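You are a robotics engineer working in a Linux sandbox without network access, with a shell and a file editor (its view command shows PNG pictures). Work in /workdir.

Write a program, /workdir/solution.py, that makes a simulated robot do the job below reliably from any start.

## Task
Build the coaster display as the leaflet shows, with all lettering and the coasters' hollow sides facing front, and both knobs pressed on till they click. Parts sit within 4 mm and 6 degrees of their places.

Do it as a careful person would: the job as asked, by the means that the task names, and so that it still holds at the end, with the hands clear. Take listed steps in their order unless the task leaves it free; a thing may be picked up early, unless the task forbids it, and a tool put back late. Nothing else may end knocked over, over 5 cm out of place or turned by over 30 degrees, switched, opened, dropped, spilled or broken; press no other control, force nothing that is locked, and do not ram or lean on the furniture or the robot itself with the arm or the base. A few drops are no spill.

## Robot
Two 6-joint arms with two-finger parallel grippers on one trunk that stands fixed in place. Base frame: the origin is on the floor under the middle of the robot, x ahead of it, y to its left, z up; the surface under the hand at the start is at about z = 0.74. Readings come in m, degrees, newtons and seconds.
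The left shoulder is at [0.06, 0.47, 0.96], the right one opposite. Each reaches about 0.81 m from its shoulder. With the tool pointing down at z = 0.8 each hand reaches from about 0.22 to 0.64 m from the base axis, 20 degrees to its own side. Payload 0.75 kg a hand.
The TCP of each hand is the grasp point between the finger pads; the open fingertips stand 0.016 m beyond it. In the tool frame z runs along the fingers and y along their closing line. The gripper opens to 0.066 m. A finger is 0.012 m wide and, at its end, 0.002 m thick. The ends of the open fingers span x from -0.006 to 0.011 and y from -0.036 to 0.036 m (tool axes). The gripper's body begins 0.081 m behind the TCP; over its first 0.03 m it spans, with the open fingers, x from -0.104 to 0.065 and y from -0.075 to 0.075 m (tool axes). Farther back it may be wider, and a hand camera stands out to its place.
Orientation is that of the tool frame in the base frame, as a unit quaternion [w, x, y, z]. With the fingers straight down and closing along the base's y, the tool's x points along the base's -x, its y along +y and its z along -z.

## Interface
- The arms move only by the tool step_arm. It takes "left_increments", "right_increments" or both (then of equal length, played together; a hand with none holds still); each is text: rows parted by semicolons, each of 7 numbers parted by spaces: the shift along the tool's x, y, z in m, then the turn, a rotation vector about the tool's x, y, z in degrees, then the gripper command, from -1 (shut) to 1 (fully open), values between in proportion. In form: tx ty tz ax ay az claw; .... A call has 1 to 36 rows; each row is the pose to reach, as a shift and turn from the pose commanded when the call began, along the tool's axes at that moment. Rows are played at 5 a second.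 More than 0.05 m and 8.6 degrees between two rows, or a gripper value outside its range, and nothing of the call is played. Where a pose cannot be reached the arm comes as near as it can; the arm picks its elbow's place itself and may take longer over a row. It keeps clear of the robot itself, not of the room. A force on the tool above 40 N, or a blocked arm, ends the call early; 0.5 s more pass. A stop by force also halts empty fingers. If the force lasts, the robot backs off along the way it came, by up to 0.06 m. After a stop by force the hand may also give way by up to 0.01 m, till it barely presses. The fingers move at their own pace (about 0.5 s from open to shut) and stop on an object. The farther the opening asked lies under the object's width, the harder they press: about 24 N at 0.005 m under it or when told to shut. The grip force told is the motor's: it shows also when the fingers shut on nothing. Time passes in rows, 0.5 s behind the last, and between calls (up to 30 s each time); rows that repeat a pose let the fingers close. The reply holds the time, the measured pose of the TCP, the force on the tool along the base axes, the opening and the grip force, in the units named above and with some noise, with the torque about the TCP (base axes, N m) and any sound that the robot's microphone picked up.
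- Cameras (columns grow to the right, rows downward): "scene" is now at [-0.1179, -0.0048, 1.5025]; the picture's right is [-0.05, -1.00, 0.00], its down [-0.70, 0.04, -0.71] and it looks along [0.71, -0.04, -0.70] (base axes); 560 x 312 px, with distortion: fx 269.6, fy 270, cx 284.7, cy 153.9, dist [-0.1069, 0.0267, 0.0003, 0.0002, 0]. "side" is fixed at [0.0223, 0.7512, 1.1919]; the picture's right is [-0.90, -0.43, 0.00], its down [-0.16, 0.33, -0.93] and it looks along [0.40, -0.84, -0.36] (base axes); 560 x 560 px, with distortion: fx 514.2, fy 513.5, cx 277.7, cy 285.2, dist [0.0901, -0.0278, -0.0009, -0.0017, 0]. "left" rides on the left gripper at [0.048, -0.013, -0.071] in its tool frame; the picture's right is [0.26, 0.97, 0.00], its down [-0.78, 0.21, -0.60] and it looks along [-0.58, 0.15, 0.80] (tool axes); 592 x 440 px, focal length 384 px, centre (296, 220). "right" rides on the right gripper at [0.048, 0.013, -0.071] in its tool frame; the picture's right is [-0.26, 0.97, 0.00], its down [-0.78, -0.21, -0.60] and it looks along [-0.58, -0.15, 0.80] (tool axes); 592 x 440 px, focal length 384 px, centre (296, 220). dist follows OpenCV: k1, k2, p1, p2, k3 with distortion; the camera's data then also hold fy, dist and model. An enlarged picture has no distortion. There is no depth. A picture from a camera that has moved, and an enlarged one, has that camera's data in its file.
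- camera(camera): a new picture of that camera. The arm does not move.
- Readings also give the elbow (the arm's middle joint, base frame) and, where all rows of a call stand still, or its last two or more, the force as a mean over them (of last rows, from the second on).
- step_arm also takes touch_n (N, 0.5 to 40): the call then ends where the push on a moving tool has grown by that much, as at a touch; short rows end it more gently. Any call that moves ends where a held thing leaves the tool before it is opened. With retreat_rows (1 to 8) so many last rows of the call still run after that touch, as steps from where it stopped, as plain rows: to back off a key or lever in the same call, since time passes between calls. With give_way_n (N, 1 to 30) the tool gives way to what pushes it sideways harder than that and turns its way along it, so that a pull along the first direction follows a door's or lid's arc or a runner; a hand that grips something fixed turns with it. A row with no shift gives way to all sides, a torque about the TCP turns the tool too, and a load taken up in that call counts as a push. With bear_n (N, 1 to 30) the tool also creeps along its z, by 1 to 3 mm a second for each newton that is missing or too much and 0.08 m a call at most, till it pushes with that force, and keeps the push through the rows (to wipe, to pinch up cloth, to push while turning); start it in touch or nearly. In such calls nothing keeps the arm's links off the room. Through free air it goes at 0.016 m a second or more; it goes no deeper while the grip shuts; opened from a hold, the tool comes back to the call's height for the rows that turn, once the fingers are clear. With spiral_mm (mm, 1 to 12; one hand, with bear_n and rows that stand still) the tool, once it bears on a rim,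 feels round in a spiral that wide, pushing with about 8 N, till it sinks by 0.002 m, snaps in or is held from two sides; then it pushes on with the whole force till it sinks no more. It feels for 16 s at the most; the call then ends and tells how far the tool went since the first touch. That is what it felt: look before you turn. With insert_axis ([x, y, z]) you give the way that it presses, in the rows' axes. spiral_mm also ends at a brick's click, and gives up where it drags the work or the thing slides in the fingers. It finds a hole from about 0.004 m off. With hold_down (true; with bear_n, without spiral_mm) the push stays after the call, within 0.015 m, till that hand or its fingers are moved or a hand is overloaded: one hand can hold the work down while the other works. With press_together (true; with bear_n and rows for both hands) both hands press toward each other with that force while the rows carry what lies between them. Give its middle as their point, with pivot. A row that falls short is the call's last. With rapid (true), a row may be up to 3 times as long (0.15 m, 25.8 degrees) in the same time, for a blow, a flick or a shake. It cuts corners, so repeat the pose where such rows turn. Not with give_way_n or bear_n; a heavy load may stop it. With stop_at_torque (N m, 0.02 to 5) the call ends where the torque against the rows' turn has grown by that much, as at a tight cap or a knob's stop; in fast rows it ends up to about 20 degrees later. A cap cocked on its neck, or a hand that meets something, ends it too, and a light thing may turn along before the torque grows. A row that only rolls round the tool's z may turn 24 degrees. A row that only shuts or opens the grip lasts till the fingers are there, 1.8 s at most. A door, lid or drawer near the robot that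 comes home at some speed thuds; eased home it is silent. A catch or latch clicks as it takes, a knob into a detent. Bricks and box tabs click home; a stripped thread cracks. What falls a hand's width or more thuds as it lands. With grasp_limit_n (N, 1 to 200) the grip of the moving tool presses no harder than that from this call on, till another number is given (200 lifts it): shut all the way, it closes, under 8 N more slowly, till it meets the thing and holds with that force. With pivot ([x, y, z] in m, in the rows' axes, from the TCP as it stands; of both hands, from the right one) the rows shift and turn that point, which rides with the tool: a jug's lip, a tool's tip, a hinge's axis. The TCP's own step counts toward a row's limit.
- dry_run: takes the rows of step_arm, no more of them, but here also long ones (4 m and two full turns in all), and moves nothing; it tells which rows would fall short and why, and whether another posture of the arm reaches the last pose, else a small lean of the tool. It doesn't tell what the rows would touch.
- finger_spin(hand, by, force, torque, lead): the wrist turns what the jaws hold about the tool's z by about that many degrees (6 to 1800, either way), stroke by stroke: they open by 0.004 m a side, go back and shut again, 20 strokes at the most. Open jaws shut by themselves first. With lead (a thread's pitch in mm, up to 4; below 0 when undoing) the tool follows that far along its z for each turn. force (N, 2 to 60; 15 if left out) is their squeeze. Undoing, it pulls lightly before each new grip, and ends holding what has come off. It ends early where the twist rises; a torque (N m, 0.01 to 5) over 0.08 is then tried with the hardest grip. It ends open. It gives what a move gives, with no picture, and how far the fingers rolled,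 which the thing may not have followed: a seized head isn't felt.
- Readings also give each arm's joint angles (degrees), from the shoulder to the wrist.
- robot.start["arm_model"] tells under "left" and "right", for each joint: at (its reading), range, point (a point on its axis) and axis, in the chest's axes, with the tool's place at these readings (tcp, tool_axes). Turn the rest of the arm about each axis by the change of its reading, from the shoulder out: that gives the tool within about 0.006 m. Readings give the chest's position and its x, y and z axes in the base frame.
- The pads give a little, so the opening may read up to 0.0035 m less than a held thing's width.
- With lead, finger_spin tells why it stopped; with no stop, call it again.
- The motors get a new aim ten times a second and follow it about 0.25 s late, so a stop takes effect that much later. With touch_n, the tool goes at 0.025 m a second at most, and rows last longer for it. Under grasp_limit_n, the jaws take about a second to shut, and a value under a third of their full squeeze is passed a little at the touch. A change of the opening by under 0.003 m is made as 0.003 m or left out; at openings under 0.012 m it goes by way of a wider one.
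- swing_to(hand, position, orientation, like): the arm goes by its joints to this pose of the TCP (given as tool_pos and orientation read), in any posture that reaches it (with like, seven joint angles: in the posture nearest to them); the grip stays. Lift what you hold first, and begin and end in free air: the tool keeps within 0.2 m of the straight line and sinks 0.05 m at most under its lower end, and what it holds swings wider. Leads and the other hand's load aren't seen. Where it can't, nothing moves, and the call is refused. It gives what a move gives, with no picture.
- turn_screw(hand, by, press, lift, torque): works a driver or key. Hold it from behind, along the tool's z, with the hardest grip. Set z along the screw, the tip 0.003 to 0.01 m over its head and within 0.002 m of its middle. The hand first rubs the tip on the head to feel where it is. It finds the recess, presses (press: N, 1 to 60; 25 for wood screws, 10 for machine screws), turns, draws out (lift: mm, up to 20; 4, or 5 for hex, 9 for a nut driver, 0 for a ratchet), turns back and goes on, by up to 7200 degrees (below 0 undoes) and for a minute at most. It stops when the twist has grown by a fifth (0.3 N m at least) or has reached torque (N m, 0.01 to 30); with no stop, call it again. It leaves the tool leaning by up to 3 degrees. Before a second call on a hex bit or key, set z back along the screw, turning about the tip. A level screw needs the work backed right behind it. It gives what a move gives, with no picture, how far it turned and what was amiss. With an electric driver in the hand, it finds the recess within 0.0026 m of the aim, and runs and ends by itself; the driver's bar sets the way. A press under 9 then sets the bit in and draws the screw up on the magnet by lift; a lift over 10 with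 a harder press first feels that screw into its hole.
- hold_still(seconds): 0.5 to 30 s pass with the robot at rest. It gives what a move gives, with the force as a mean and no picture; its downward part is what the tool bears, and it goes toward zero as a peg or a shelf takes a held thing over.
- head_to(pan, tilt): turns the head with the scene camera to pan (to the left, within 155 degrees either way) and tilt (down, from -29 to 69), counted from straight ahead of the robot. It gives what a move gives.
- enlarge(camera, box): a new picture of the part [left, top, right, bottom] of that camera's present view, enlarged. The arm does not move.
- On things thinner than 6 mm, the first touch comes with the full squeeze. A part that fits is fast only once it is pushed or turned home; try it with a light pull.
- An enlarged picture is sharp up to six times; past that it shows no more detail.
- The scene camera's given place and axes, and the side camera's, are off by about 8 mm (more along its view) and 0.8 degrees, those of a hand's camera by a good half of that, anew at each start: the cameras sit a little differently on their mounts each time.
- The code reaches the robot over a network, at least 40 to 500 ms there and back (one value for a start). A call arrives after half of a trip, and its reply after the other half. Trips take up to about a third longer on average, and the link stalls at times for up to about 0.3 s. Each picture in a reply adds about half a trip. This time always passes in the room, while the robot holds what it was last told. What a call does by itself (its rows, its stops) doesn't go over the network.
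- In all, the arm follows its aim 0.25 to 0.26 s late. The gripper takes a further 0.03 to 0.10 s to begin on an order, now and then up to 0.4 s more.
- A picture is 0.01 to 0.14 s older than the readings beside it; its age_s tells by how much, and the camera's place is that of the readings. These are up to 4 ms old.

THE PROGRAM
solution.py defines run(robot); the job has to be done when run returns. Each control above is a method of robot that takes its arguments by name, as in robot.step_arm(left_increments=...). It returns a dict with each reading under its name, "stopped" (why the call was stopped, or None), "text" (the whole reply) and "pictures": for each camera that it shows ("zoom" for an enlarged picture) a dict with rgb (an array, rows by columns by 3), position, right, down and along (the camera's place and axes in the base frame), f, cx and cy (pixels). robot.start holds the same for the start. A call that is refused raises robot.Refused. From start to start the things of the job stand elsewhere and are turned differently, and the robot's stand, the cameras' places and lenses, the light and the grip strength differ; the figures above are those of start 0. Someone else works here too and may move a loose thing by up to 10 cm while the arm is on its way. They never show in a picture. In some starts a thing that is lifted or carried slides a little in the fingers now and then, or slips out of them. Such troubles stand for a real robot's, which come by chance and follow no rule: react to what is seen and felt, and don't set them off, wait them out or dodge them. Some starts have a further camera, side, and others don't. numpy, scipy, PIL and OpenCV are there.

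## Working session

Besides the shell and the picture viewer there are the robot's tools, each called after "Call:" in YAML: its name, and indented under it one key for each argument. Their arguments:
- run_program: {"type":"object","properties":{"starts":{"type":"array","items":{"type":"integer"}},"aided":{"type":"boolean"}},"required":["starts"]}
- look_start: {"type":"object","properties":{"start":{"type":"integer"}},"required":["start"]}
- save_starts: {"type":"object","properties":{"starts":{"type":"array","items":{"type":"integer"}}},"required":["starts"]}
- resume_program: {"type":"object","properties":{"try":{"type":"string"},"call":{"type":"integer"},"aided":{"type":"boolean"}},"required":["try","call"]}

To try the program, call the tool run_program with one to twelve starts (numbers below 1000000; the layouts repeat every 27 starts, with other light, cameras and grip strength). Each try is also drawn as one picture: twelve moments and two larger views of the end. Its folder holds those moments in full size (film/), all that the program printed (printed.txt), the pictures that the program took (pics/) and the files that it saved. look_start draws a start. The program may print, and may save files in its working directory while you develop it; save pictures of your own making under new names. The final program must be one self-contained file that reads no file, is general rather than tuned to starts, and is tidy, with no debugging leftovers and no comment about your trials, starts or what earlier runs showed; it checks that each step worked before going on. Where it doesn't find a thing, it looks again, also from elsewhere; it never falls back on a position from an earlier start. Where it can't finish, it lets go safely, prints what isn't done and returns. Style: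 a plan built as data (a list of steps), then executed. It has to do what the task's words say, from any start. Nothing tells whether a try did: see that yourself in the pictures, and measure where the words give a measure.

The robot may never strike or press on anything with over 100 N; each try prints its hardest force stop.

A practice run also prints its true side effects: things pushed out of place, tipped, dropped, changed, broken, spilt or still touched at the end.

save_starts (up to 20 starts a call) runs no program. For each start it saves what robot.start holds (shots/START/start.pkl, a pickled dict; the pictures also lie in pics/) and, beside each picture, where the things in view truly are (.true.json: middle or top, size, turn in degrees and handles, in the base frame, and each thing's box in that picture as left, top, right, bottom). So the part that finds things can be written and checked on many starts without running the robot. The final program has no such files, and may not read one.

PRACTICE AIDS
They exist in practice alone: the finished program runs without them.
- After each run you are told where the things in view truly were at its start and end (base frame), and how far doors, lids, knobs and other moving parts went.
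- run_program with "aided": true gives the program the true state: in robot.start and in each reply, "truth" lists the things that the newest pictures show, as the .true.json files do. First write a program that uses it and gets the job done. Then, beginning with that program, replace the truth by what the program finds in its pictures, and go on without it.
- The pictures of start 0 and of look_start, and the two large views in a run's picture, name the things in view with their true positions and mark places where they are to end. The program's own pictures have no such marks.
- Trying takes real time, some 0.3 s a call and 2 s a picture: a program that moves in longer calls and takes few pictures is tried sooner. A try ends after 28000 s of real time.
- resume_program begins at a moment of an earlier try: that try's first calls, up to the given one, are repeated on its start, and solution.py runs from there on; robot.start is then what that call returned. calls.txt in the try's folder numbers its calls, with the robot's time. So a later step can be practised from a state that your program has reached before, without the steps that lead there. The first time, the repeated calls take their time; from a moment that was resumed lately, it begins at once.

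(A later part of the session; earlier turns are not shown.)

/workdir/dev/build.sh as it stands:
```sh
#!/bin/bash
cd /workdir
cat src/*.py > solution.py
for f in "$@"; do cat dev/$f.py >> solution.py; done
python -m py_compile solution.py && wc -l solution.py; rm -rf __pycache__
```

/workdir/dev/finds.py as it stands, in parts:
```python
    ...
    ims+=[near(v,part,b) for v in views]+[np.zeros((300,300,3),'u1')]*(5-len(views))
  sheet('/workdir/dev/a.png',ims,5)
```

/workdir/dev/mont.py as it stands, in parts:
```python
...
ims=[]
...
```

View /workdir/runs/035_start176/leaf.png

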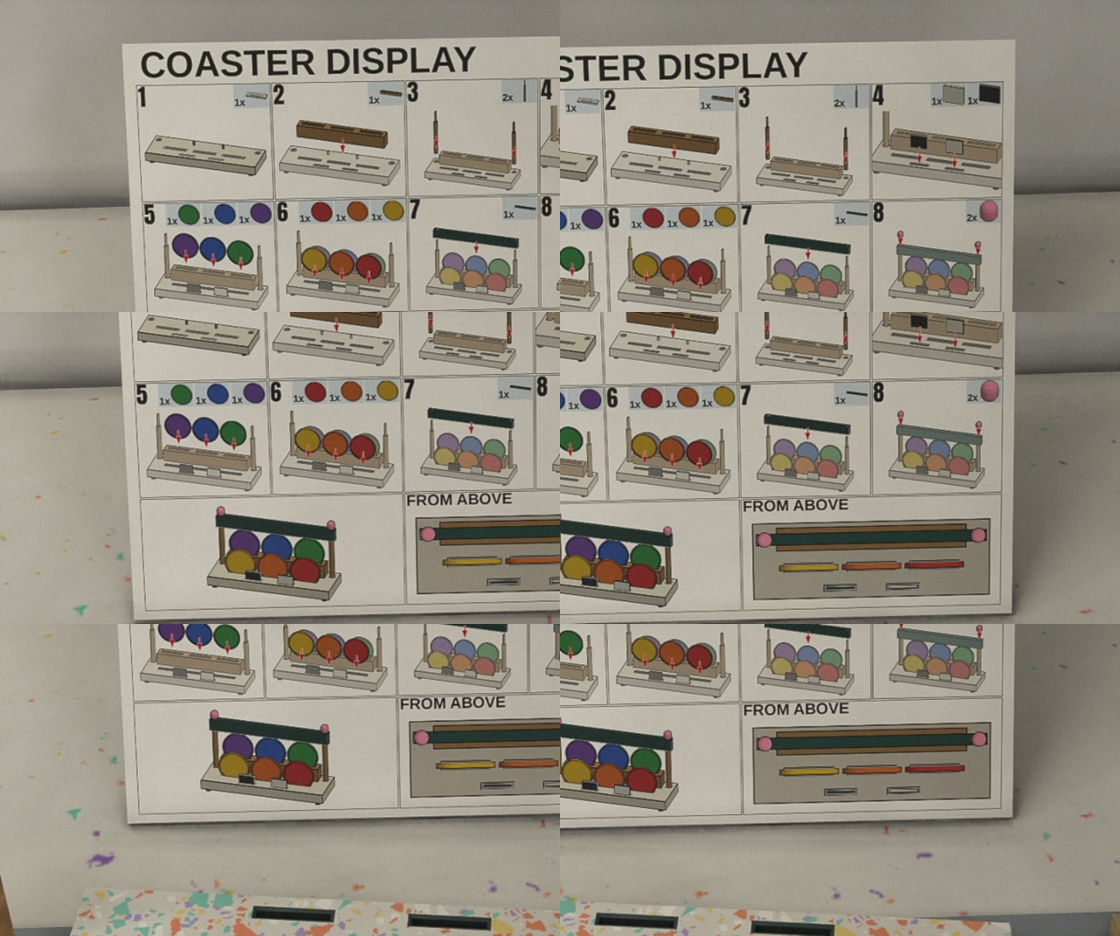

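```bash
cd /workdir; dev/build.sh
```

```text
2279 solution.py
```

Call:
run_program:
  starts: [1001,1002,1003,1004,1006,1007,1009,1010,1012,1015]

```text
start 1001: the program ran to its end; ended at 1356 s after 861 calls; force stops 0; side effects: none; picture: runs/036_start1001/film.png
truly, at the start (base frame, m): terrazzo display plinth middle [0.501, 0.001, 0.777], turned -89.0 degrees; slotted oak riser middle [0.376, -0.001, 0.771], turned -89.0 degrees; purple display coaster middle [0.394, -0.321, 0.8], turned -89.0 degrees; blue display coaster middle [0.556, -0.302, 0.8], turned -89.0 degrees; green display coaster middle [0.286, -0.323, 0.8], turned -89.0 degrees; yellow display coaster middle [0.448, -0.304, 0.8], turned -89.0 degrees; orange display coaster middle [0.34, -0.306, 0.8], turned -89.0 degrees; red display coaster middle [0.502, -0.319, 0.8], turned -89.0 degrees; sign post middle [0.525, 0.341, 0.852], turned -89.0 degrees; sign post middle [0.526, 0.271, 0.852], turned -89.0 degrees; header sign middle [0.296, -0.002, 0.769], turned -89.0 degrees; black price tile middle [0.346, 0.303, 0.774], turned -89.0 degrees; white price tile middle [0.286, 0.302, 0.774], turned -89.0 degrees; post knob middle [0.435, 0.34, 0.762], turned -89.0 degrees; post knob middle [0.418, 0.241, 0.762], turned -166.0 degrees; coaster display work board middle [0.416, -0.001, 0.753], turned -89.0 degrees
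truly, at the end (base frame, m): terrazzo display plinth middle [0.364, 0.008, 0.777], turned -88.0 degrees; slotted oak riser middle [0.401, 0.009, 0.813], turned -88.0 degrees; purple display coaster middle [0.397, 0.118, 0.868], turned -88.0 degrees; blue display coaster middle [0.401, 0.008, 0.868], turned -88.0 degrees; green display coaster middle [0.404, -0.094, 0.868], turned -88.0 degrees; yellow display coaster middle [0.348, 0.111, 0.823], turned -88.0 degrees; orange display coaster middle [0.352, 0.01, 0.823], turned -88.0 degrees; red display coaster middle [0.355, -0.096, 0.823], turned -88.0 degrees; sign post middle [0.395, 0.189, 0.871], turned 175.0 degrees; sign post middle [0.407, -0.17, 0.871], turned 170.0 degrees; header sign middle [0.401, 0.01, 0.943], turned -88.0 degrees; black price tile middle [0.314, 0.059, 0.8], turned -88.0 degrees; white price tile middle [0.318, -0.047, 0.8], turned -88.0 degrees; post knob middle [0.395, 0.189, 0.977], turned -13.0 degrees; post knob middle [0.407, -0.17, 0.977], turned -160.0 degrees
The display is built.

start 1002: the program ran to its end; ended at 2548 s after 1815 calls; force stops 0; side effects: none; picture: runs/036_start1002/film.png
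truly, at the start (base frame, m): terrazzo display plinth middle [0.546, 0.003, 0.777], turned -89.0 degrees; slotted oak riser middle [0.421, 0.001, 0.771], turned -89.0 degrees; purple display coaster middle [0.44, -0.319, 0.8], turned -89.0 degrees; blue display coaster middle [0.601, -0.3, 0.8], turned -89.0 degrees; green display coaster middle [0.332, -0.321, 0.8], turned -89.0 degrees; yellow display coaster middle [0.493, -0.302, 0.8], turned -89.0 degrees; orange display coaster middle [0.385, -0.304, 0.8], turned -89.0 degrees; red display coaster middle [0.548, -0.317, 0.8], turned -89.0 degrees; sign post middle [0.57, 0.344, 0.852], turned -89.0 degrees; sign post middle [0.571, 0.274, 0.852], turned -89.0 degrees; header sign middle [0.341, -0.001, 0.769], turned -89.0 degrees; black price tile middle [0.39, 0.305, 0.774], turned -89.0 degrees; white price tile middle [0.33, 0.304, 0.774], turned -89.0 degrees; post knob middle [0.481, 0.317, 0.762], turned 106.0 degrees; post knob middle [0.481, 0.272, 0.762], turned -89.0 degrees; coaster display work board middle [0.461, 0.002, 0.753], turned -89.0 degrees
truly, at the end (base frame, m): terrazzo display plinth middle [0.386, -0.004, 0.777], turned -95.0 degrees; slotted oak riser middle [0.423, -0.006, 0.813], turned -94.0 degrees; purple display coaster middle [0.431, 0.097, 0.868], turned -94.0 degrees; blue display coaster middle [0.422, -0.009, 0.868], turned -94.0 degrees; green display coaster middle [0.415, -0.11, 0.868], turned -94.0 degrees; yellow display coaster middle [0.382, 0.101, 0.823], turned -95.0 degrees; orange display coaster middle [0.374, 0.0, 0.823], turned -95.0 degrees; red display coaster middle [0.365, -0.106, 0.823], turned -95.0 degrees; sign post middle [0.437, 0.173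, 0.871], turned 166.0 degrees; sign post middle [0.394, -0.3, 0.783], turned 137.0 degrees; header sign middle [0.427, -0.006, 0.939], turned -93.0 degrees; black price tile middle [0.342, 0.052, 0.8], turned -95.0 degrees; white price tile middle [0.334, -0.053, 0.8], turned -94.0 degrees; post knob middle [0.48, 0.317, 0.762], turned 106.0 degrees; post knob middle [0.358, 0.18, 0.804], turned 26.0 degrees
Trouble: the knob 1 does not go in.
Trouble: the knob 1 does not go in.
Trouble: the knob 1 does not go in.
Trouble: the knob 1 does not go in.
Not done: mount knob 1, knob 2
Not done: inspect

start 1003: the program ran to its end; ended at 1412 s after 904 calls; force stops 0; side effects: none; picture: runs/036_start1003/film.png
truly, at the start (base frame, m): terrazzo display plinth middle [0.587, -0.003, 0.777], turned -88.0 degrees; slotted oak riser middle [0.462, -0.007, 0.771], turned -88.0 degrees; purple display coaster middle [0.484, -0.326, 0.8], turned -88.0 degrees; blue display coaster middle [0.646, -0.306, 0.8], turned -88.0 degrees; green display coaster middle [0.376, -0.329, 0.8], turned -88.0 degrees; yellow display coaster middle [0.538, -0.309, 0.8], turned -88.0 degrees; orange display coaster middle [0.43, -0.312, 0.8], turned -88.0 degrees; red display coaster middle [0.592, -0.323, 0.8], turned -88.0 degrees; sign post middle [0.608, 0.338, 0.852], turned -88.0 degrees; sign post middle [0.61, 0.268, 0.852], turned -88.0 degrees; header sign middle [0.382, -0.009, 0.769], turned -88.0 degrees; black price tile middle [0.429, 0.298, 0.774], turned -88.0 degrees; white price tile middle [0.369, 0.296, 0.774], turned -88.0 degrees; post knob middle [0.518, 0.335, 0.762], turned -88.0 degrees; post knob middle [0.521, 0.243, 0.762],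 turned 167.0 degrees; coaster display work board middle [0.502, -0.005, 0.753], turned -88.0 degrees
truly, at the end (base frame, m): terrazzo display plinth middle [0.407, 0.007, 0.777], turned -88.0 degrees; slotted oak riser middle [0.444, 0.009, 0.813], turned -89.0 degrees; purple display coaster middle [0.442, 0.117, 0.868], turned -89.0 degrees; blue display coaster middle [0.445, 0.011, 0.868], turned -89.0 degrees; green display coaster middle [0.447, -0.095, 0.868], turned -89.0 degrees; yellow display coaster middle [0.392, 0.114, 0.823], turned -88.0 degrees; orange display coaster middle [0.396, 0.009, 0.823], turned -88.0 degrees; red display coaster middle [0.398, -0.096, 0.823], turned -88.0 degrees; sign post middle [0.439, 0.189, 0.871], turned -147.0 degrees; sign post middle [0.45, -0.171, 0.871], turned -149.0 degrees; header sign middle [0.445, 0.009, 0.943], turned -88.0 degrees; black price tile middle [0.358, 0.059, 0.8], turned -88.0 degrees; white price tile middle [0.361, -0.047, 0.8], turned -89.0 degrees; post knob middle [0.439, 0.188, 0.977], turned -13.0 degrees; post knob middle [0.45, -0.171, 0.977], turned -43.0 degrees
The display is built.

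start 1004: the program ran to its end; ended at 1518 s after 945 calls; force stops 0; side effects: none; picture: runs/036_start1004/film.png
truly, at the start (base frame, m): terrazzo display plinth middle [0.492, -0.001, 0.777], turned -90.0 degrees; slotted oak riser middle [0.367, -0.002, 0.771], turned -90.0 degrees; purple display coaster middle [0.381, -0.322, 0.8], turned -90.0 degrees; blue display coaster middle [0.543, -0.305, 0.8], turned -90.0 degrees; green display coaster middle [0.273, -0.322, 0.8], turned -90.0 degrees; yellow display coaster middle [0.435, -0.305, 0.8], turned -90.0 degrees; orange display coaster middle [0.327, -0.306, 0.8], turned -90.0 degrees; red display coaster middle [0.489, -0.321, 0.8], turned -90.0 degrees; sign post middle [0.521, 0.339, 0.852], turned -90.0 degrees; sign post middle [0.521, 0.269, 0.852], turned -90.0 degrees; header sign middle [0.277, 0.026, 0.769], turned 103.0 degrees; black price tile middle [0.341, 0.303, 0.774], turned -90.0 degrees; white price tile middle [0.281, 0.303, 0.774], turned -90.0 degrees; post knob middle [0.438, 0.358, 0.762], turned -23.0 degrees; post knob middle [0.431, 0.269, 0.762], turned -90.0 degrees; coaster display work board middle [0.407, -0.001, 0.753], turned -90.0 degrees
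truly, at the end (base frame, m): terrazzo display plinth middle [0.383, -0.001, 0.777], turned -88.0 degrees; slotted oak riser middle [0.42, 0.001, 0.813], turned -88.0 degrees; purple display coaster middle [0.415, 0.104, 0.868], turned -87.0 degrees; blue display coaster middle [0.42, 0.003, 0.868], turned -88.0 degrees; green display coaster middle [0.425, -0.102, 0.868], turned -88.0 degrees; yellow display coaster middle [0.367, 0.102, 0.823], turned -88.0 degrees; orange display coaster middle [0.371, -0.004, 0.823], turned -88.0 degrees; red display coaster middle [0.375, -0.105, 0.823], turned -88.0 degrees; sign post middle [0.413, 0.18, 0.871], turned 152.0 degrees; sign post middle [0.427, -0.179, 0.871], turned -147.0 degrees; header sign middle [0.42, 0.0, 0.943], turned -88.0 degrees; black price tile middle [0.333, 0.05, 0.8], turned -88.0 degrees; white price tile middle [0.337, -0.056, 0.8], turned -88.0 degrees; post knob middle [0.413, 0.18, 0.977], turned 52.0 degrees; post knob middle [0.427, -0.179, 0.977], turned 62.0 degrees
Trouble: a move ended early: stopped in row 35 (left hand): the held thing left the tool; the commanded pose is now the measured one.
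Trouble: a move ended early: stopped in row 9 (left hand): the held thing left the tool; the commanded pose is now the measured one.
The display is built.

start 1006: the program ran to its end; ended at 1386 s after 902 calls; force stops 0; side effects: none; picture: runs/036_start1006/film.png
truly, at the start (base frame, m): terrazzo display plinth middle [0.503, -0.013, 0.777], turned -89.0 degrees; slotted oak riser middle [0.378, -0.014, 0.771], turned -89.0 degrees; purple display coaster middle [0.394, -0.334, 0.8], turned -89.0 degrees; blue display coaster middle [0.556, -0.316, 0.8], turned -89.0 degrees; green display coaster middle [0.286, -0.335, 0.8], turned -89.0 degrees; yellow display coaster middle [0.448, -0.317, 0.8], turned -89.0 degrees; orange display coaster middle [0.34, -0.318, 0.8], turned -89.0 degrees; red display coaster middle [0.502, -0.333, 0.8], turned -89.0 degrees; sign post middle [0.529, 0.327, 0.852], turned -89.0 degrees; sign post middle [0.53, 0.257, 0.852], turned -89.0 degrees; header sign middle [0.298, -0.015, 0.769], turned -89.0 degrees; black price tile middle [0.35, 0.291, 0.774], turned -89.0 degrees; white price tile middle [0.29, 0.29, 0.774], turned -89.0 degrees; post knob middle [0.4, 0.43, 0.753], turned -165.0 degrees; post knob middle [0.44, 0.257, 0.762], turned -89.0 degrees; coaster display work board middle [0.418, -0.014, 0.753], turned -89.0 degrees
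truly, at the end (base frame, m): terrazzo display plinth middle [0.379, -0.01, 0.777], turned -88.0 degrees; slotted oak riser middle [0.415, -0.008, 0.813], turned -88.0 degrees; purple display coaster middle [0.412, 0.096, 0.868], turned -88.0 degrees; blue display coaster middle [0.416, -0.01, 0.868], turned -88.0 degrees; green display coaster middle [0.42, -0.111, 0.868], turned -88.0 degrees; yellow display coaster middle [0.362, 0.093, 0.823], turned -88.0 degrees; orange display coaster middle [0.367, -0.008, 0.823], turned -88.0 degrees; red display coaster middle [0.371, -0.113, 0.823], turned -88.0 degrees; sign post middle [0.408, 0.172, 0.871], turned 82.0 degrees; sign post middle [0.423, -0.188, 0.871], turned -147.0 degrees; header sign middle [0.416, -0.008, 0.943], turned -88.0 degrees; black price tile middle [0.329, 0.041, 0.8], turned -88.0 degrees; white price tile middle [0.333, -0.065, 0.8], turned -88.0 degrees; post knob middle [0.408, 0.171, 0.977], turned -98.0 degrees; post knob middle [0.423, -0.188, 0.977], turned 92.0 degrees
The display is built.

start 1007: the program ran to its end; ended at 1380 s after 892 calls; force stops 0; side effects: none; picture: runs/036_start1007/film.png
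truly, at the start (base frame, m): terrazzo display plinth middle [0.553, -0.011, 0.777], turned -91.0 degrees; slotted oak riser middle [0.393, 0.047, 0.771], turned -91.0 degrees; purple display coaster middle [0.433, -0.328, 0.8], turned -91.0 degrees; blue display coaster middle [0.595, -0.316, 0.8], turned -91.0 degrees; green display coaster middle [0.325, -0.326, 0.8], turned -91.0 degrees; yellow display coaster middle [0.487, -0.314, 0.8], turned -91.0 degrees; orange display coaster middle [0.379, -0.311, 0.8], turned -91.0 degrees; red display coaster middle [0.541, -0.331, 0.8], turned -91.0 degrees; sign post middle [0.591, 0.328, 0.852], turned -91.0 degrees; sign post middle [0.59, 0.258, 0.852], turned -91.0 degrees; header sign middle [0.348, -0.006, 0.769], turned -91.0 degrees; black price tile middle [0.411, 0.298, 0.774], turned -91.0 degrees; white price tile middle [0.351, 0.299, 0.774], turned -91.0 degrees; post knob middle [0.522, 0.375, 0.762], turned 97.0 degrees; post knob middle [0.516, 0.258, 0.762], turned -80.0 degrees; coaster display work board middle [0.468, -0.009, 0.753], turned -91.0 degrees
truly, at the end (base frame, m): terrazzo display plinth middle [0.374, -0.005, 0.777], turned -91.0 degrees; slotted oak riser middle [0.412, -0.006, 0.813], turned -91.0 degrees; purple display coaster middle [0.413, 0.098, 0.868], turned -91.0 degrees; blue display coaster middle [0.411, -0.008, 0.868], turned -91.0 degrees; green display coaster middle [0.41, -0.11, 0.868], turned -91.0 degrees; yellow display coaster middle [0.364, 0.101, 0.823], turned -91.0 degrees; orange display coaster middle [0.362, -0.002, 0.823], turned -91.0 degrees; red display coaster middle [0.361, -0.11, 0.823], turned -91.0 degrees; sign post middle [0.414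, 0.174, 0.871], turned -171.0 degrees; sign post middle [0.408, -0.186, 0.871], turned -138.0 degrees; header sign middle [0.412, -0.005, 0.943], turned -91.0 degrees; black price tile middle [0.327, 0.048, 0.8], turned -91.0 degrees; white price tile middle [0.326, -0.058, 0.8], turned -91.0 degrees; post knob middle [0.414, 0.174, 0.977], turned 169.0 degrees; post knob middle [0.408, -0.186, 0.977], turned 128.0 degrees
The display is built.

start 1009: the program ran to its end; ended at 1578 s after 946 calls; force stops 0; side effects: none; picture: runs/036_start1009/film.png
truly, at the start (base frame, m): terrazzo display plinth middle [0.577, -0.033, 0.777], turned -90.0 degrees; slotted oak riser middle [0.452, -0.033, 0.771], turned -90.0 degrees; purple display coaster middle [0.464, -0.353, 0.8], turned -90.0 degrees; blue display coaster middle [0.626, -0.338, 0.8], turned -90.0 degrees; green display coaster middle [0.356, -0.353, 0.8], turned -90.0 degrees; yellow display coaster middle [0.518, -0.337, 0.8], turned -90.0 degrees; orange display coaster middle [0.41, -0.337, 0.8], turned -90.0 degrees; red display coaster middle [0.572, -0.353, 0.8], turned -90.0 degrees; sign post middle [0.608, 0.306, 0.852], turned -90.0 degrees; sign post middle [0.608, 0.236, 0.852], turned -90.0 degrees; header sign middle [0.369, -0.009, 0.769], turned -81.0 degrees; black price tile middle [0.428, 0.272, 0.774], turned -90.0 degrees; white price tile middle [0.368, 0.272, 0.774], turned -90.0 degrees; post knob middle [0.531, 0.351, 0.762], turned 21.0 degrees; post knob middle [0.515, 0.249, 0.762], turned 14.0 degrees; coaster display work board middle [0.492, -0.033, 0.753], turned -90.0 degrees
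truly, at the end (base frame, m): terrazzo display plinth middle [0.4, -0.004, 0.777], turned -89.0 degrees; slotted oak riser middle [0.437, -0.002, 0.813], turned -89.0 degrees; purple display coaster middle [0.434, 0.106, 0.868], turned -89.0 degrees; blue display coaster middle [0.437, -0.005, 0.868], turned -89.0 degrees; green display coaster middle [0.439, -0.106, 0.868], turned -89.0 degrees; yellow display coaster middle [0.385, 0.103, 0.823], turned -89.0 degrees; orange display coaster middle [0.387, -0.007, 0.823], turned -89.0 degrees; red display coaster middle [0.389, -0.107, 0.823], turned -89.0 degrees; sign post middle [0.433, 0.177, 0.871], turned -129.0 degrees; sign post middle [0.44, -0.183, 0.871], turned -149.0 degrees; header sign middle [0.437, -0.003, 0.943], turned -89.0 degrees; black price tile middle [0.351, 0.048, 0.8], turned -89.0 degrees; white price tile middle [0.353, -0.058, 0.8], turned -89.0 degrees; post knob middle [0.433, 0.177, 0.977], turned -113.0 degrees; post knob middle [0.44, -0.183, 0.977], turned -150.0 degrees
Trouble: the sign is not where it was.
Trouble: the sign is not where it was.
The display is built.

start 1010: the program ran to its end; ended at 1526 s after 1007 calls; force stops 0; side effects: none; picture: runs/036_start1010/film.png
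truly, at the start (base frame, m): terrazzo display plinth middle [0.497, -0.045, 0.777], turned -90.0 degrees; slotted oak riser middle [0.335, -0.007, 0.771], turned -90.0 degrees; purple display coaster middle [0.388, -0.365, 0.8], turned -90.0 degrees; blue display coaster middle [0.549, -0.348, 0.8], turned -90.0 degrees; green display coaster middle [0.28, -0.366, 0.8], turned -90.0 degrees; yellow display coaster middle [0.441, -0.349, 0.8], turned -90.0 degrees; orange display coaster middle [0.333, -0.35, 0.8], turned -90.0 degrees; red display coaster middle [0.496, -0.365, 0.8], turned -90.0 degrees; sign post middle [0.525, 0.296, 0.852], turned -90.0 degrees; sign post middle [0.525, 0.226, 0.852], turned -90.0 degrees; header sign middle [0.292, -0.046, 0.769], turned -90.0 degrees; black price tile middle [0.345, 0.259, 0.774], turned -90.0 degrees; white price tile middle [0.285, 0.259, 0.774], turned -90.0 degrees; post knob middle [0.459, 0.337, 0.762], turned 126.0 degrees; post knob middle [0.449, 0.223, 0.762], turned -90.0 degrees; coaster display work board middle [0.412, -0.045, 0.753], turned -90.0 degrees
truly, at the end (base frame, m): terrazzo display plinth middle [0.369, -0.021, 0.777], turned -81.0 degrees; slotted oak riser middle [0.406, -0.015, 0.813], turned -81.0 degrees; purple display coaster middle [0.388, 0.092, 0.868], turned -81.0 degrees; blue display coaster middle [0.406, -0.015, 0.868], turned -81.0 degrees; green display coaster middle [0.422, -0.117, 0.868], turned -81.0 degrees; yellow display coaster middle [0.34, 0.084, 0.823], turned -81.0 degrees; orange display coaster middle [0.357, -0.025, 0.823], turned -81.0 degrees; red display coaster middle [0.374, -0.125, 0.823], turned -81.0 degrees; sign post middle [0.376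, 0.162, 0.871], turned 149.0 degrees; sign post middle [0.435, -0.193, 0.871], turned 33.0 degrees; header sign middle [0.405, -0.015, 0.943], turned -81.0 degrees; black price tile middle [0.313, 0.023, 0.8], turned -81.0 degrees; white price tile middle [0.33, -0.082, 0.8], turned -81.0 degrees; post knob middle [0.376, 0.162, 0.977], turned -135.0 degrees; post knob middle [0.435, -0.193, 0.977], turned -66.0 degrees
Trouble: the riser is not where it was.
Trouble: the sign has been moved.
The display is built.

start 1012: the program ran to its end; ended at 1598 s after 937 calls; force stops 0; side effects: none; picture: runs/036_start1012/film.png
truly, at the start (base frame, m): terrazzo display plinth middle [0.527, -0.026, 0.777], turned -90.0 degrees; slotted oak riser middle [0.402, -0.025, 0.771], turned -90.0 degrees; purple display coaster middle [0.413, -0.345, 0.8], turned -90.0 degrees; blue display coaster middle [0.576, -0.33, 0.8], turned -90.0 degrees; green display coaster middle [0.305, -0.345, 0.8], turned -90.0 degrees; yellow display coaster middle [0.468, -0.329, 0.8], turned -90.0 degrees; orange display coaster middle [0.36, -0.329, 0.8], turned -90.0 degrees; red display coaster middle [0.521, -0.346, 0.8], turned -90.0 degrees; sign post middle [0.559, 0.314, 0.852], turned -90.0 degrees; sign post middle [0.559, 0.244, 0.852], turned -90.0 degrees; header sign middle [0.322, -0.025, 0.769], turned -90.0 degrees; black price tile middle [0.379, 0.28, 0.774], turned -90.0 degrees; white price tile middle [0.319, 0.28, 0.774], turned -90.0 degrees; post knob middle [0.457, 0.37, 0.762], turned -103.0 degrees; post knob middle [0.459, 0.204, 0.762], turned -167.0 degrees; coaster display work board middle [0.442, -0.025, 0.753], turned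 -90.0 degrees
truly, at the end (base frame, m): terrazzo display plinth middle [0.383, -0.007, 0.777], turned -86.0 degrees; slotted oak riser middle [0.421, -0.004, 0.813], turned -86.0 degrees; purple display coaster middle [0.414, 0.1, 0.868], turned -86.0 degrees; blue display coaster middle [0.421, -0.001, 0.868], turned -86.0 degrees; green display coaster middle [0.428, -0.107, 0.868], turned -86.0 degrees; yellow display coaster middle [0.365, 0.096, 0.823], turned -86.0 degrees; orange display coaster middle [0.371, -0.005, 0.823], turned -86.0 degrees; red display coaster middle [0.379, -0.11, 0.823], turned -86.0 degrees; sign post middle [0.408, 0.176, 0.871], turned 175.0 degrees; sign post middle [0.432, -0.184, 0.871], turned -145.0 degrees; header sign middle [0.42, -0.004, 0.943], turned -86.0 degrees; black price tile middle [0.332, 0.043, 0.8], turned -86.0 degrees; white price tile middle [0.339, -0.063, 0.8], turned -86.0 degrees; post knob middle [0.408, 0.176, 0.977], turned 162.0 degrees; post knob middle [0.432, -0.184, 0.977], turned 17.0 degrees
The display is built.

start 1015: the program ran to its end; ended at 1488 s after 974 calls; force stops 0; side effects: none; picture: runs/036_start1015/film.png
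truly, at the start (base frame, m): terrazzo display plinth middle [0.559, -0.076, 0.777], turned -91.0 degrees; slotted oak riser middle [0.434, -0.074, 0.771], turned -91.0 degrees; purple display coaster middle [0.444, -0.395, 0.8], turned -91.0 degrees; blue display coaster middle [0.606, -0.38, 0.8], turned -91.0 degrees; green display coaster middle [0.336, -0.393, 0.8], turned -91.0 degrees; yellow display coaster middle [0.498, -0.379, 0.8], turned -91.0 degrees; orange display coaster middle [0.39, -0.378, 0.8], turned -91.0 degrees; red display coaster middle [0.552, -0.396, 0.8], turned -91.0 degrees; sign post middle [0.593, 0.264, 0.852], turned -91.0 degrees; sign post middle [0.592, 0.194, 0.852], turned -91.0 degrees; header sign middle [0.309, -0.026, 0.769], turned -92.0 degrees; black price tile middle [0.413, 0.231, 0.774], turned -91.0 degrees; white price tile middle [0.353, 0.232, 0.774], turned -91.0 degrees; post knob middle [0.518, 0.275, 0.762], turned -6.0 degrees; post knob middle [0.502, 0.176, 0.762], turned 118.0 degrees; coaster display work board middle [0.474, -0.075, 0.753], turned -91.0 degrees
truly, at the end (base frame, m): terrazzo display plinth middle [0.384, -0.044, 0.777], turned -89.0 degrees; slotted oak riser middle [0.421, -0.043, 0.813], turned -89.0 degrees; purple display coaster middle [0.418, 0.064, 0.868], turned -89.0 degrees; blue display coaster middle [0.421, -0.046, 0.868], turned -88.0 degrees; green display coaster middle [0.424, -0.146, 0.868], turned -89.0 degrees; yellow display coaster middle [0.37, 0.064, 0.823], turned -89.0 degrees; orange display coaster middle [0.372, -0.042, 0.823], turned -89.0 degrees; red display coaster middle [0.374, -0.148, 0.823], turned -89.0 degrees; sign post middle [0.416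, 0.137, 0.871], turned -180.0 degrees; sign post middle [0.425, -0.223, 0.871], turned 61.0 degrees; header sign middle [0.42, -0.043, 0.943], turned -89.0 degrees; black price tile middle [0.334, 0.008, 0.8], turned -89.0 degrees; white price tile middle [0.337, -0.098, 0.8], turned -89.0 degrees; post knob middle [0.416, 0.137, 0.977], turned -108.0 degrees; post knob middle [0.425, -0.223, 0.977], turned -89.0 degrees
The display is built.
```

View /workdir/runs/036_start1002/film.png

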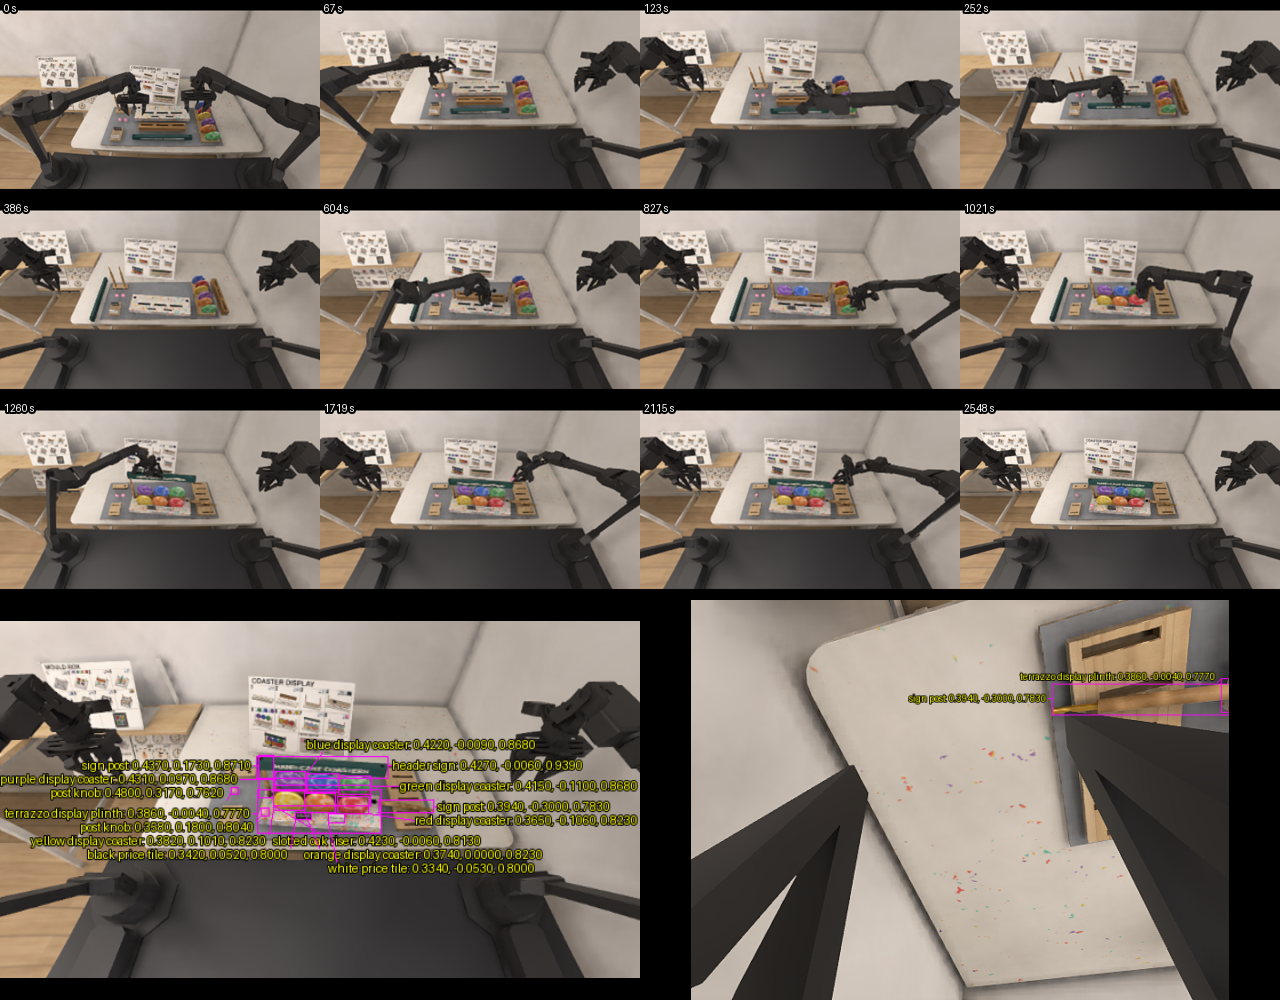

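```bash
cd /workdir; cp -r src /tmp/src_036; cp solution.py /tmp/solution_036.py; ls runs/036_start1002; ls runs/036_start1002/pics | wc -l; ls runs/036_start1002/pics | head -20; head -c 1500 runs/036_start1002/calls.txt
```

```text
calls.txt
film
film.png
pics
printed.txt
solution.py
1166
000_left.json
000_left.png
000_right.json
000_right.png
000_scene.json
000_scene.png
000_side.json
000_side.png
004_scene.json
004_scene.png
005_zoom.json
005_zoom.png
006_zoom.json
006_zoom.png
007_zoom.json
007_zoom.png
008_zoom.json
008_zoom.png
009_zoom.json
009_zoom.png
1 1.8 s swing_to
2 3.5 s swing_to
3 4.7 s head_to
4 4.8 s camera
5 4.9 s enlarge
6 6.6 s enlarge
7 6.7 s enlarge
8 6.8 s enlarge
9 7.0 s enlarge
10 7.1 s enlarge
11 7.2 s enlarge
12 7.4 s enlarge
13 18.2 s step_arm
14 18.3 s camera
15 22.7 s step_arm
16 22.8 s camera
17 27.1 s step_arm
18 27.1 s camera
19 31.1 s step_arm
20 31.1 s camera
21 37.1 s step_arm
22 37.1 s camera
23 40.7 s step_arm
24 40.8 s camera
25 44.6 s step_arm
26 44.6 s camera
27 50.8 s step_arm
28 50.9 s camera
29 59.1 s step_arm
30 61.9 s step_arm
31 61.9 s camera
32 66.7 s step_arm
33 66.8 s camera
34 70.5 s step_arm
35 70.6 s camera
36 75.5 s step_arm
37 75.6 s camera
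38 81.3 s step_arm
39 84.5 s step_arm
40 84.5 s camera
41 88.4 s step_arm
42 88.5 s camera
43 93.1 s step_arm
44 93.2 s camera
45 96.9 s step_arm
46 96.9 s camera
47 102.3 s step_arm
48 102.3 s camera
49 109.1 s step_arm
50 109.2 s camera
51 117.1 s step_arm
52 117.2 s camera
53 120.3 s step_arm
54 120.5 s camera
55 123.3 s step_arm
56 123.3 s camera
57 126.6 s step_arm
58 126.6 s camera
59 130.9 s step_arm
60 130.9 s camera
61 137.8 s step_arm
62 137.8 s camera
63 145.7 s step_arm
64 145.8 s enlarge
65 145.9 s enlarge
66 146.0 s enlarge
67 146.1 s enlarge
68 146.2 s enlarge
69 146.3 s enlarge
70 163.9 s enlarge
71 164.1 s enlarge
72 164.2 s enlarge
73 168.6 s step_arm
74 173.1 s step_arm
75 173.2 s enlarge
76 174.4 s camera
77 174.6 s enlarge
78 176.8 s step_arm
79 178.4 s step_arm
80 179.8 s step_arm
81 181.1 s step_arm
82 182.5 s step_arm
```

```bash
cd /workdir; cat dev/mont.py; awk '$2>470 && $2<760 && $4!="step_arm"' runs/036_start1002/calls.txt | awk '{printf "%s@%d:%s ", $1,$2,substr($4,1,3)}'; echo; cat > dev/m2.py <<'E'
import sys,glob,cv2,numpy as np,os
run=sys.argv[1]; ids=[]
for a in sys.argv[3:]:
    ids+= list(range(int(a.split('-')[0]),int(a.split('-')[1])+1)) if '-' in a else [int(a)]
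cols=int(sys.argv[2]); W=1600//cols; H=int(W*.66); ims=[]
for i in ids:
    for f in sorted(glob.glob('/workdir/runs/%s/pics/%03d_*.png'%(run,i))):
        im=cv2.imread(f); s=min(W/im.shape[1],H/im.shape[0]); im=cv2.resize(im,None,fx=s,fy=s,interpolation=cv2.INTER_AREA)
        c=np.zeros((H,W,3),'u1'); c[:im.shape[0],:im.shape[1]]=im[:H,:W]; cv2.putText(c,os.path.basename(f)[:-4],(4,16),0,.55,(0,255,0),2); ims.append(c)
ims+=[ims[0]*0]*(-len(ims)%cols)
cv2.imwrite('/workdir/dev/a.png',np.vstack([np.hstack(ims[i:i+cols]) for i in range(0,len(ims),cols)]))
E
```

```text
import sys,cv2,numpy as np
# usage: mont.py out cols scale files...
out,cols,sc=sys.argv[1],int(sys.argv[2]),float(sys.argv[3])
ims=[]
for f in sys.argv[4:]:
    i=cv2.imread(f)
    i=cv2.resize(i,None,fx=sc,fy=sc,interpolation=cv2.INTER_CUBIC if sc>1 else cv2.INTER_AREA)
    cv2.putText(i,f.split('/')[-1][:-4],(3,12),0,0.45,(0,255,255),1)
    ims.append(i)
H=max(i.shape[0] for i in ims);W=max(i.shape[1] for i in ims)
rows=(len(ims)+cols-1)//cols
M=np.zeros((rows*H,cols*W,3),np.uint8)
for k,i in enumerate(ims):
    M[k//cols*H:k//cols*H+i.shape[0],k%cols*W:k%cols*W+i.shape[1]]=i
cv2.imwrite(out,M)
290@475:cam 291@476:enl 293@482:enl 294@483:cam 295@483:enl 300@490:cam 301@490:enl 311@503:cam 312@503:enl 316@510:cam 317@510:enl 320@517:cam 321@518:enl 332@534:cam 333@534:enl 336@544:enl 337@547:cam 338@547:enl 344@555:cam 345@556:enl 356@570:cam 357@570:enl 361@575:cam 362@576:enl 365@579:cam 366@580:enl 377@596:cam 378@596:enl 380@601:enl 381@603:cam 382@603:enl 387@610:cam 388@610:enl 400@630:cam 401@630:enl 405@635:cam 406@636:enl 409@641:cam 410@641:enl 421@657:cam 422@658:enl 424@662:enl 425@665:cam 426@665:enl 431@672:cam 432@672:enl 442@686:cam 443@686:enl 447@691:cam 448@692:enl 452@703:cam 453@703:enl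 464@719:cam 465@719:enl 467@724:enl 468@727:cam 469@727:enl 474@733:cam 475@733:enl 486@748:cam 487@748:enl 491@754:cam 492@754:enl 495@759:cam 496@759:enl 
```

```bash
cd /workdir; python dev/m2.py 036_start1002 4 337-388
```

```text
(no output)
```

View /workdir/dev/a.png

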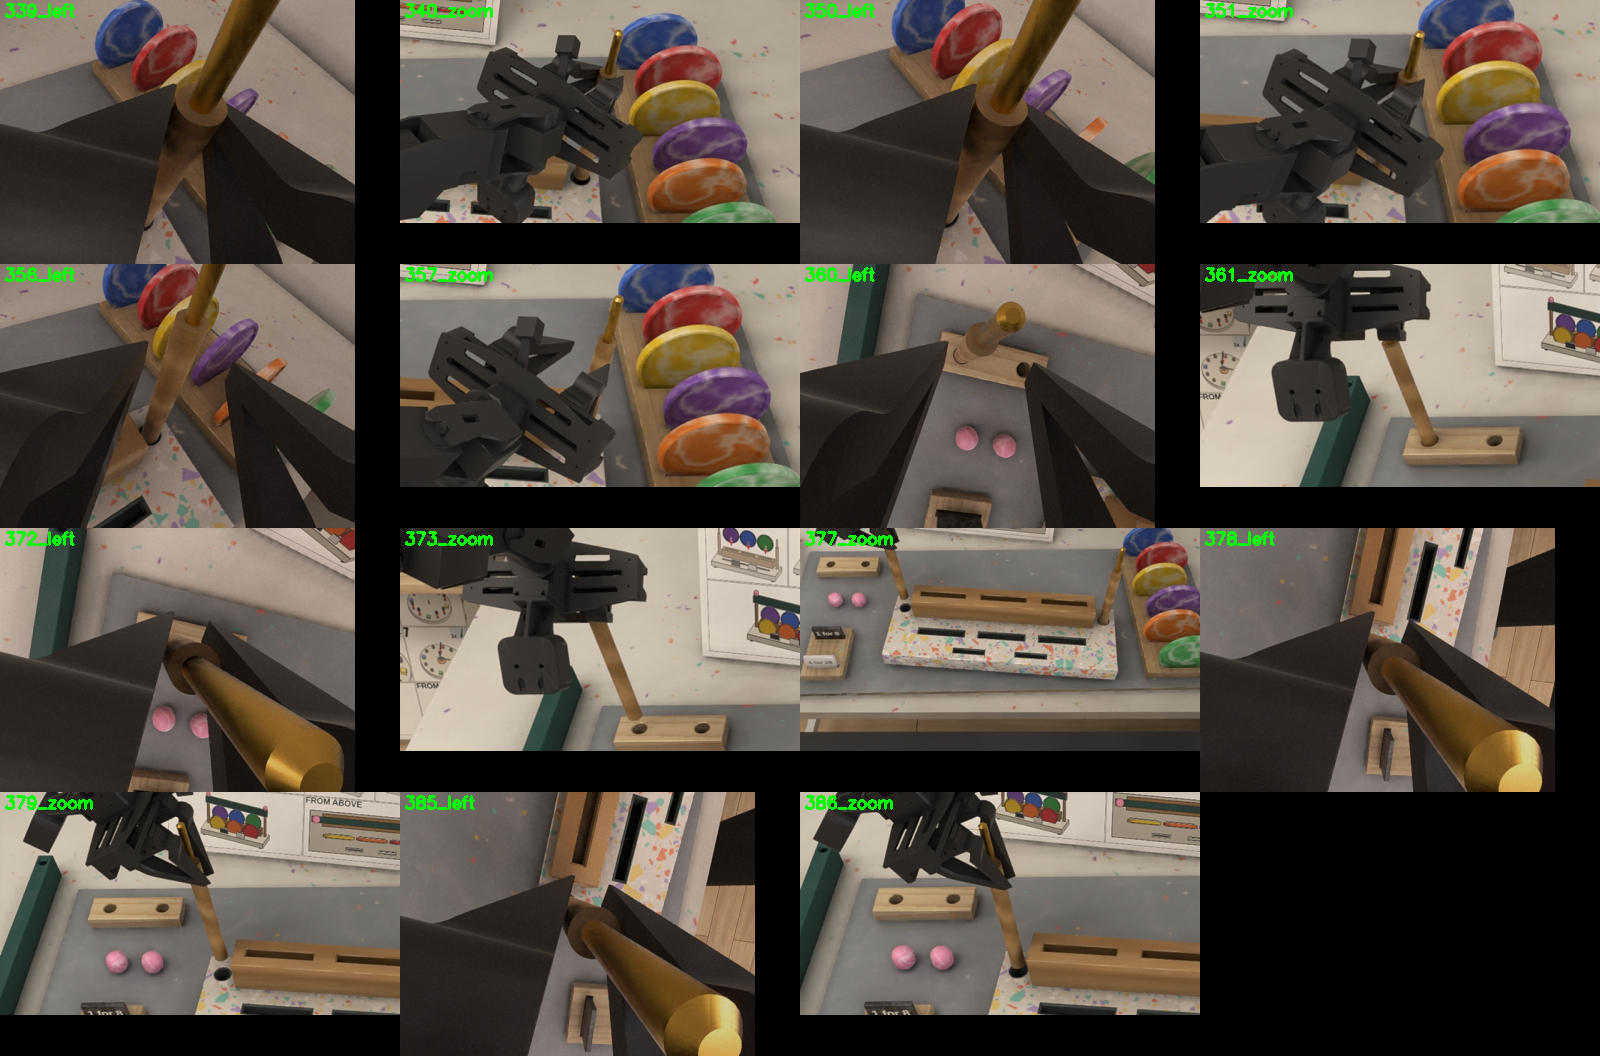

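```bash
cd /workdir; python - <<'E'
import glob,json,os
r=[]
for f in sorted(glob.glob('runs/036_start1002/pics/*_zoom.png')):
    i=int(os.path.basename(f).split('_')[0])
    if 390<i<800: r.append(i)
print(r)
E
python dev/m2.py 036_start1002 6 $(ls runs/036_start1002/pics/*_zoom.png | xargs -n1 basename | cut -d_ -f1 | awk '$1>400 && $1<640')
```

```text
[398, 404, 408, 420, 422, 425, 431, 444, 450, 454, 466, 468, 470, 477, 488, 493, 498, 511, 513, 515, 521, 534, 539, 543, 555, 557, 559, 566, 577, 582, 586, 599, 601, 603, 609, 620, 625, 629, 642, 644, 646, 652, 666, 671, 675, 687, 689, 691, 697, 710, 715, 719, 731, 733, 735, 741, 754, 759, 760, 764, 766, 775, 780, 782, 784, 791]
```

View /workdir/dev/a.png

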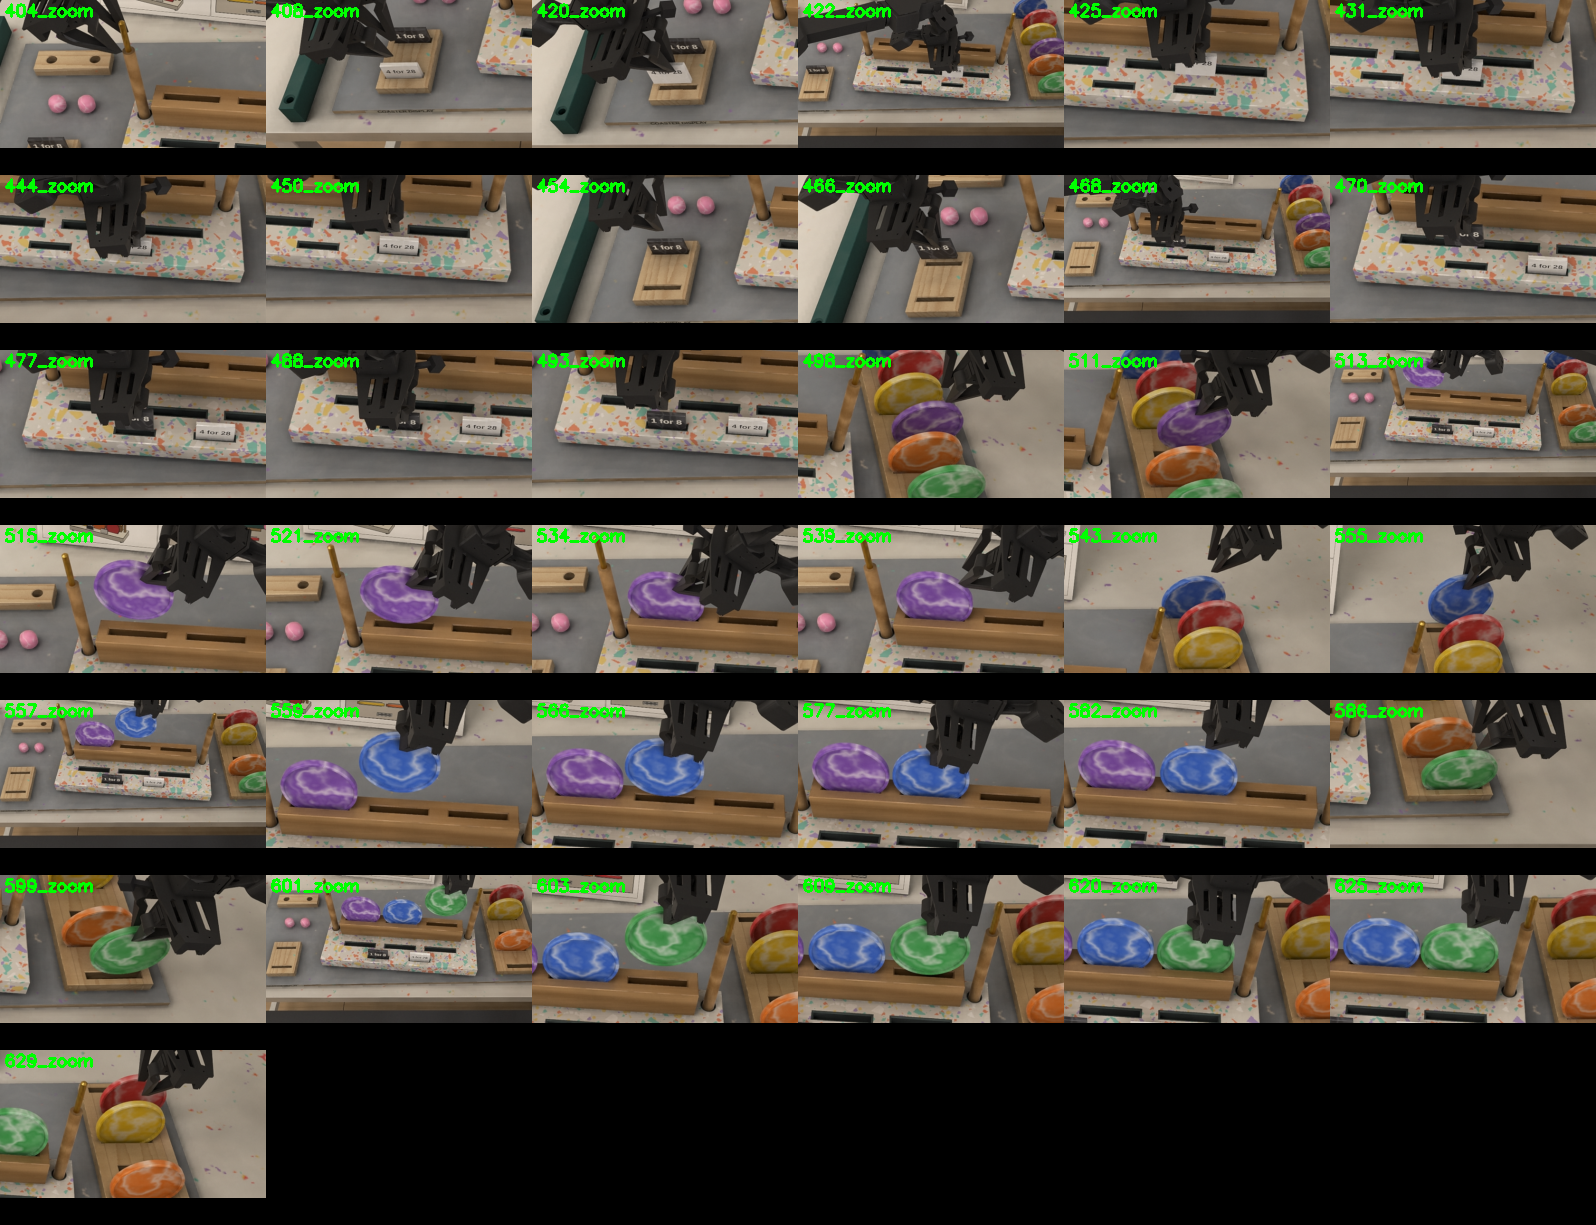

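```bash
cd /workdir; python dev/m2.py 036_start1002 5 $(ls runs/036_start1002/pics/*_zoom.png | xargs -n1 basename | cut -d_ -f1 | awk '$1>750 && $1<915' | sort -n); awk '$1>775 && $1<880' runs/036_start1002/calls.txt | awk '{printf "%s@%d:%s ", $1,$2,substr($4,1,3)}'
```

```text
776@1159:ste 777@1163:ste 778@1165:ste 779@1169:ste 780@1170:ste 781@1176:ste 782@1182:ste 783@1182:cam 784@1182:enl 785@1184:ste 786@1186:ste 787@1188:ste 788@1189:ste 789@1189:enl 790@1192:cam 791@1192:enl 792@1195:ste 793@1197:ste 794@1198:ste 795@1200:ste 796@1200:cam 797@1200:enl 798@1201:ste 799@1203:ste 800@1204:ste 801@1205:ste 802@1207:ste 803@1208:ste 804@1210:ste 805@1211:ste 806@1214:ste 807@1217:ste 808@1221:ste 809@1226:ste 810@1231:ste 811@1231:cam 812@1231:enl 813@1233:ste 814@1235:ste 815@1236:ste 816@1237:ste 817@1237:enl 818@1240:cam 819@1240:enl 820@1242:ste 821@1244:ste 822@1245:ste 823@1246:ste 824@1248:ste 825@1248:cam 826@1248:enl 827@1250:ste 828@1251:ste 829@1253:ste 830@1254:ste 831@1256:ste 832@1259:ste 833@1263:ste 834@1265:ste 835@1269:ste 836@1270:ste 837@1271:ste 838@1273:ste 839@1274:ste 840@1276:ste 841@1277:ste 842@1278:ste 843@1280:ste 844@1280:cam 845@1280:enl 846@1282:ste 847@1283:ste 848@1285:ste 849@1285:cam 850@1286:enl 851@1286:enl 852@1289:ste 853@1294:ste 854@1294:enl 855@1294:cam 856@1294:enl 857@1297:ste 858@1298:ste 859@1299:ste 860@1301:ste 861@1302:ste 862@1303:ste 863@1305:ste 864@1306:ste 865@1306:enl 866@1308:ste 867@1310:ste 868@1311:cam 869@1311:enl 870@1319:ste 871@1321:ste 872@1321:enl 873@1323:cam 874@1323:enl 875@1326:ste 876@1327:ste 877@1329:ste 878@1329:cam 879@1329:enl 
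```

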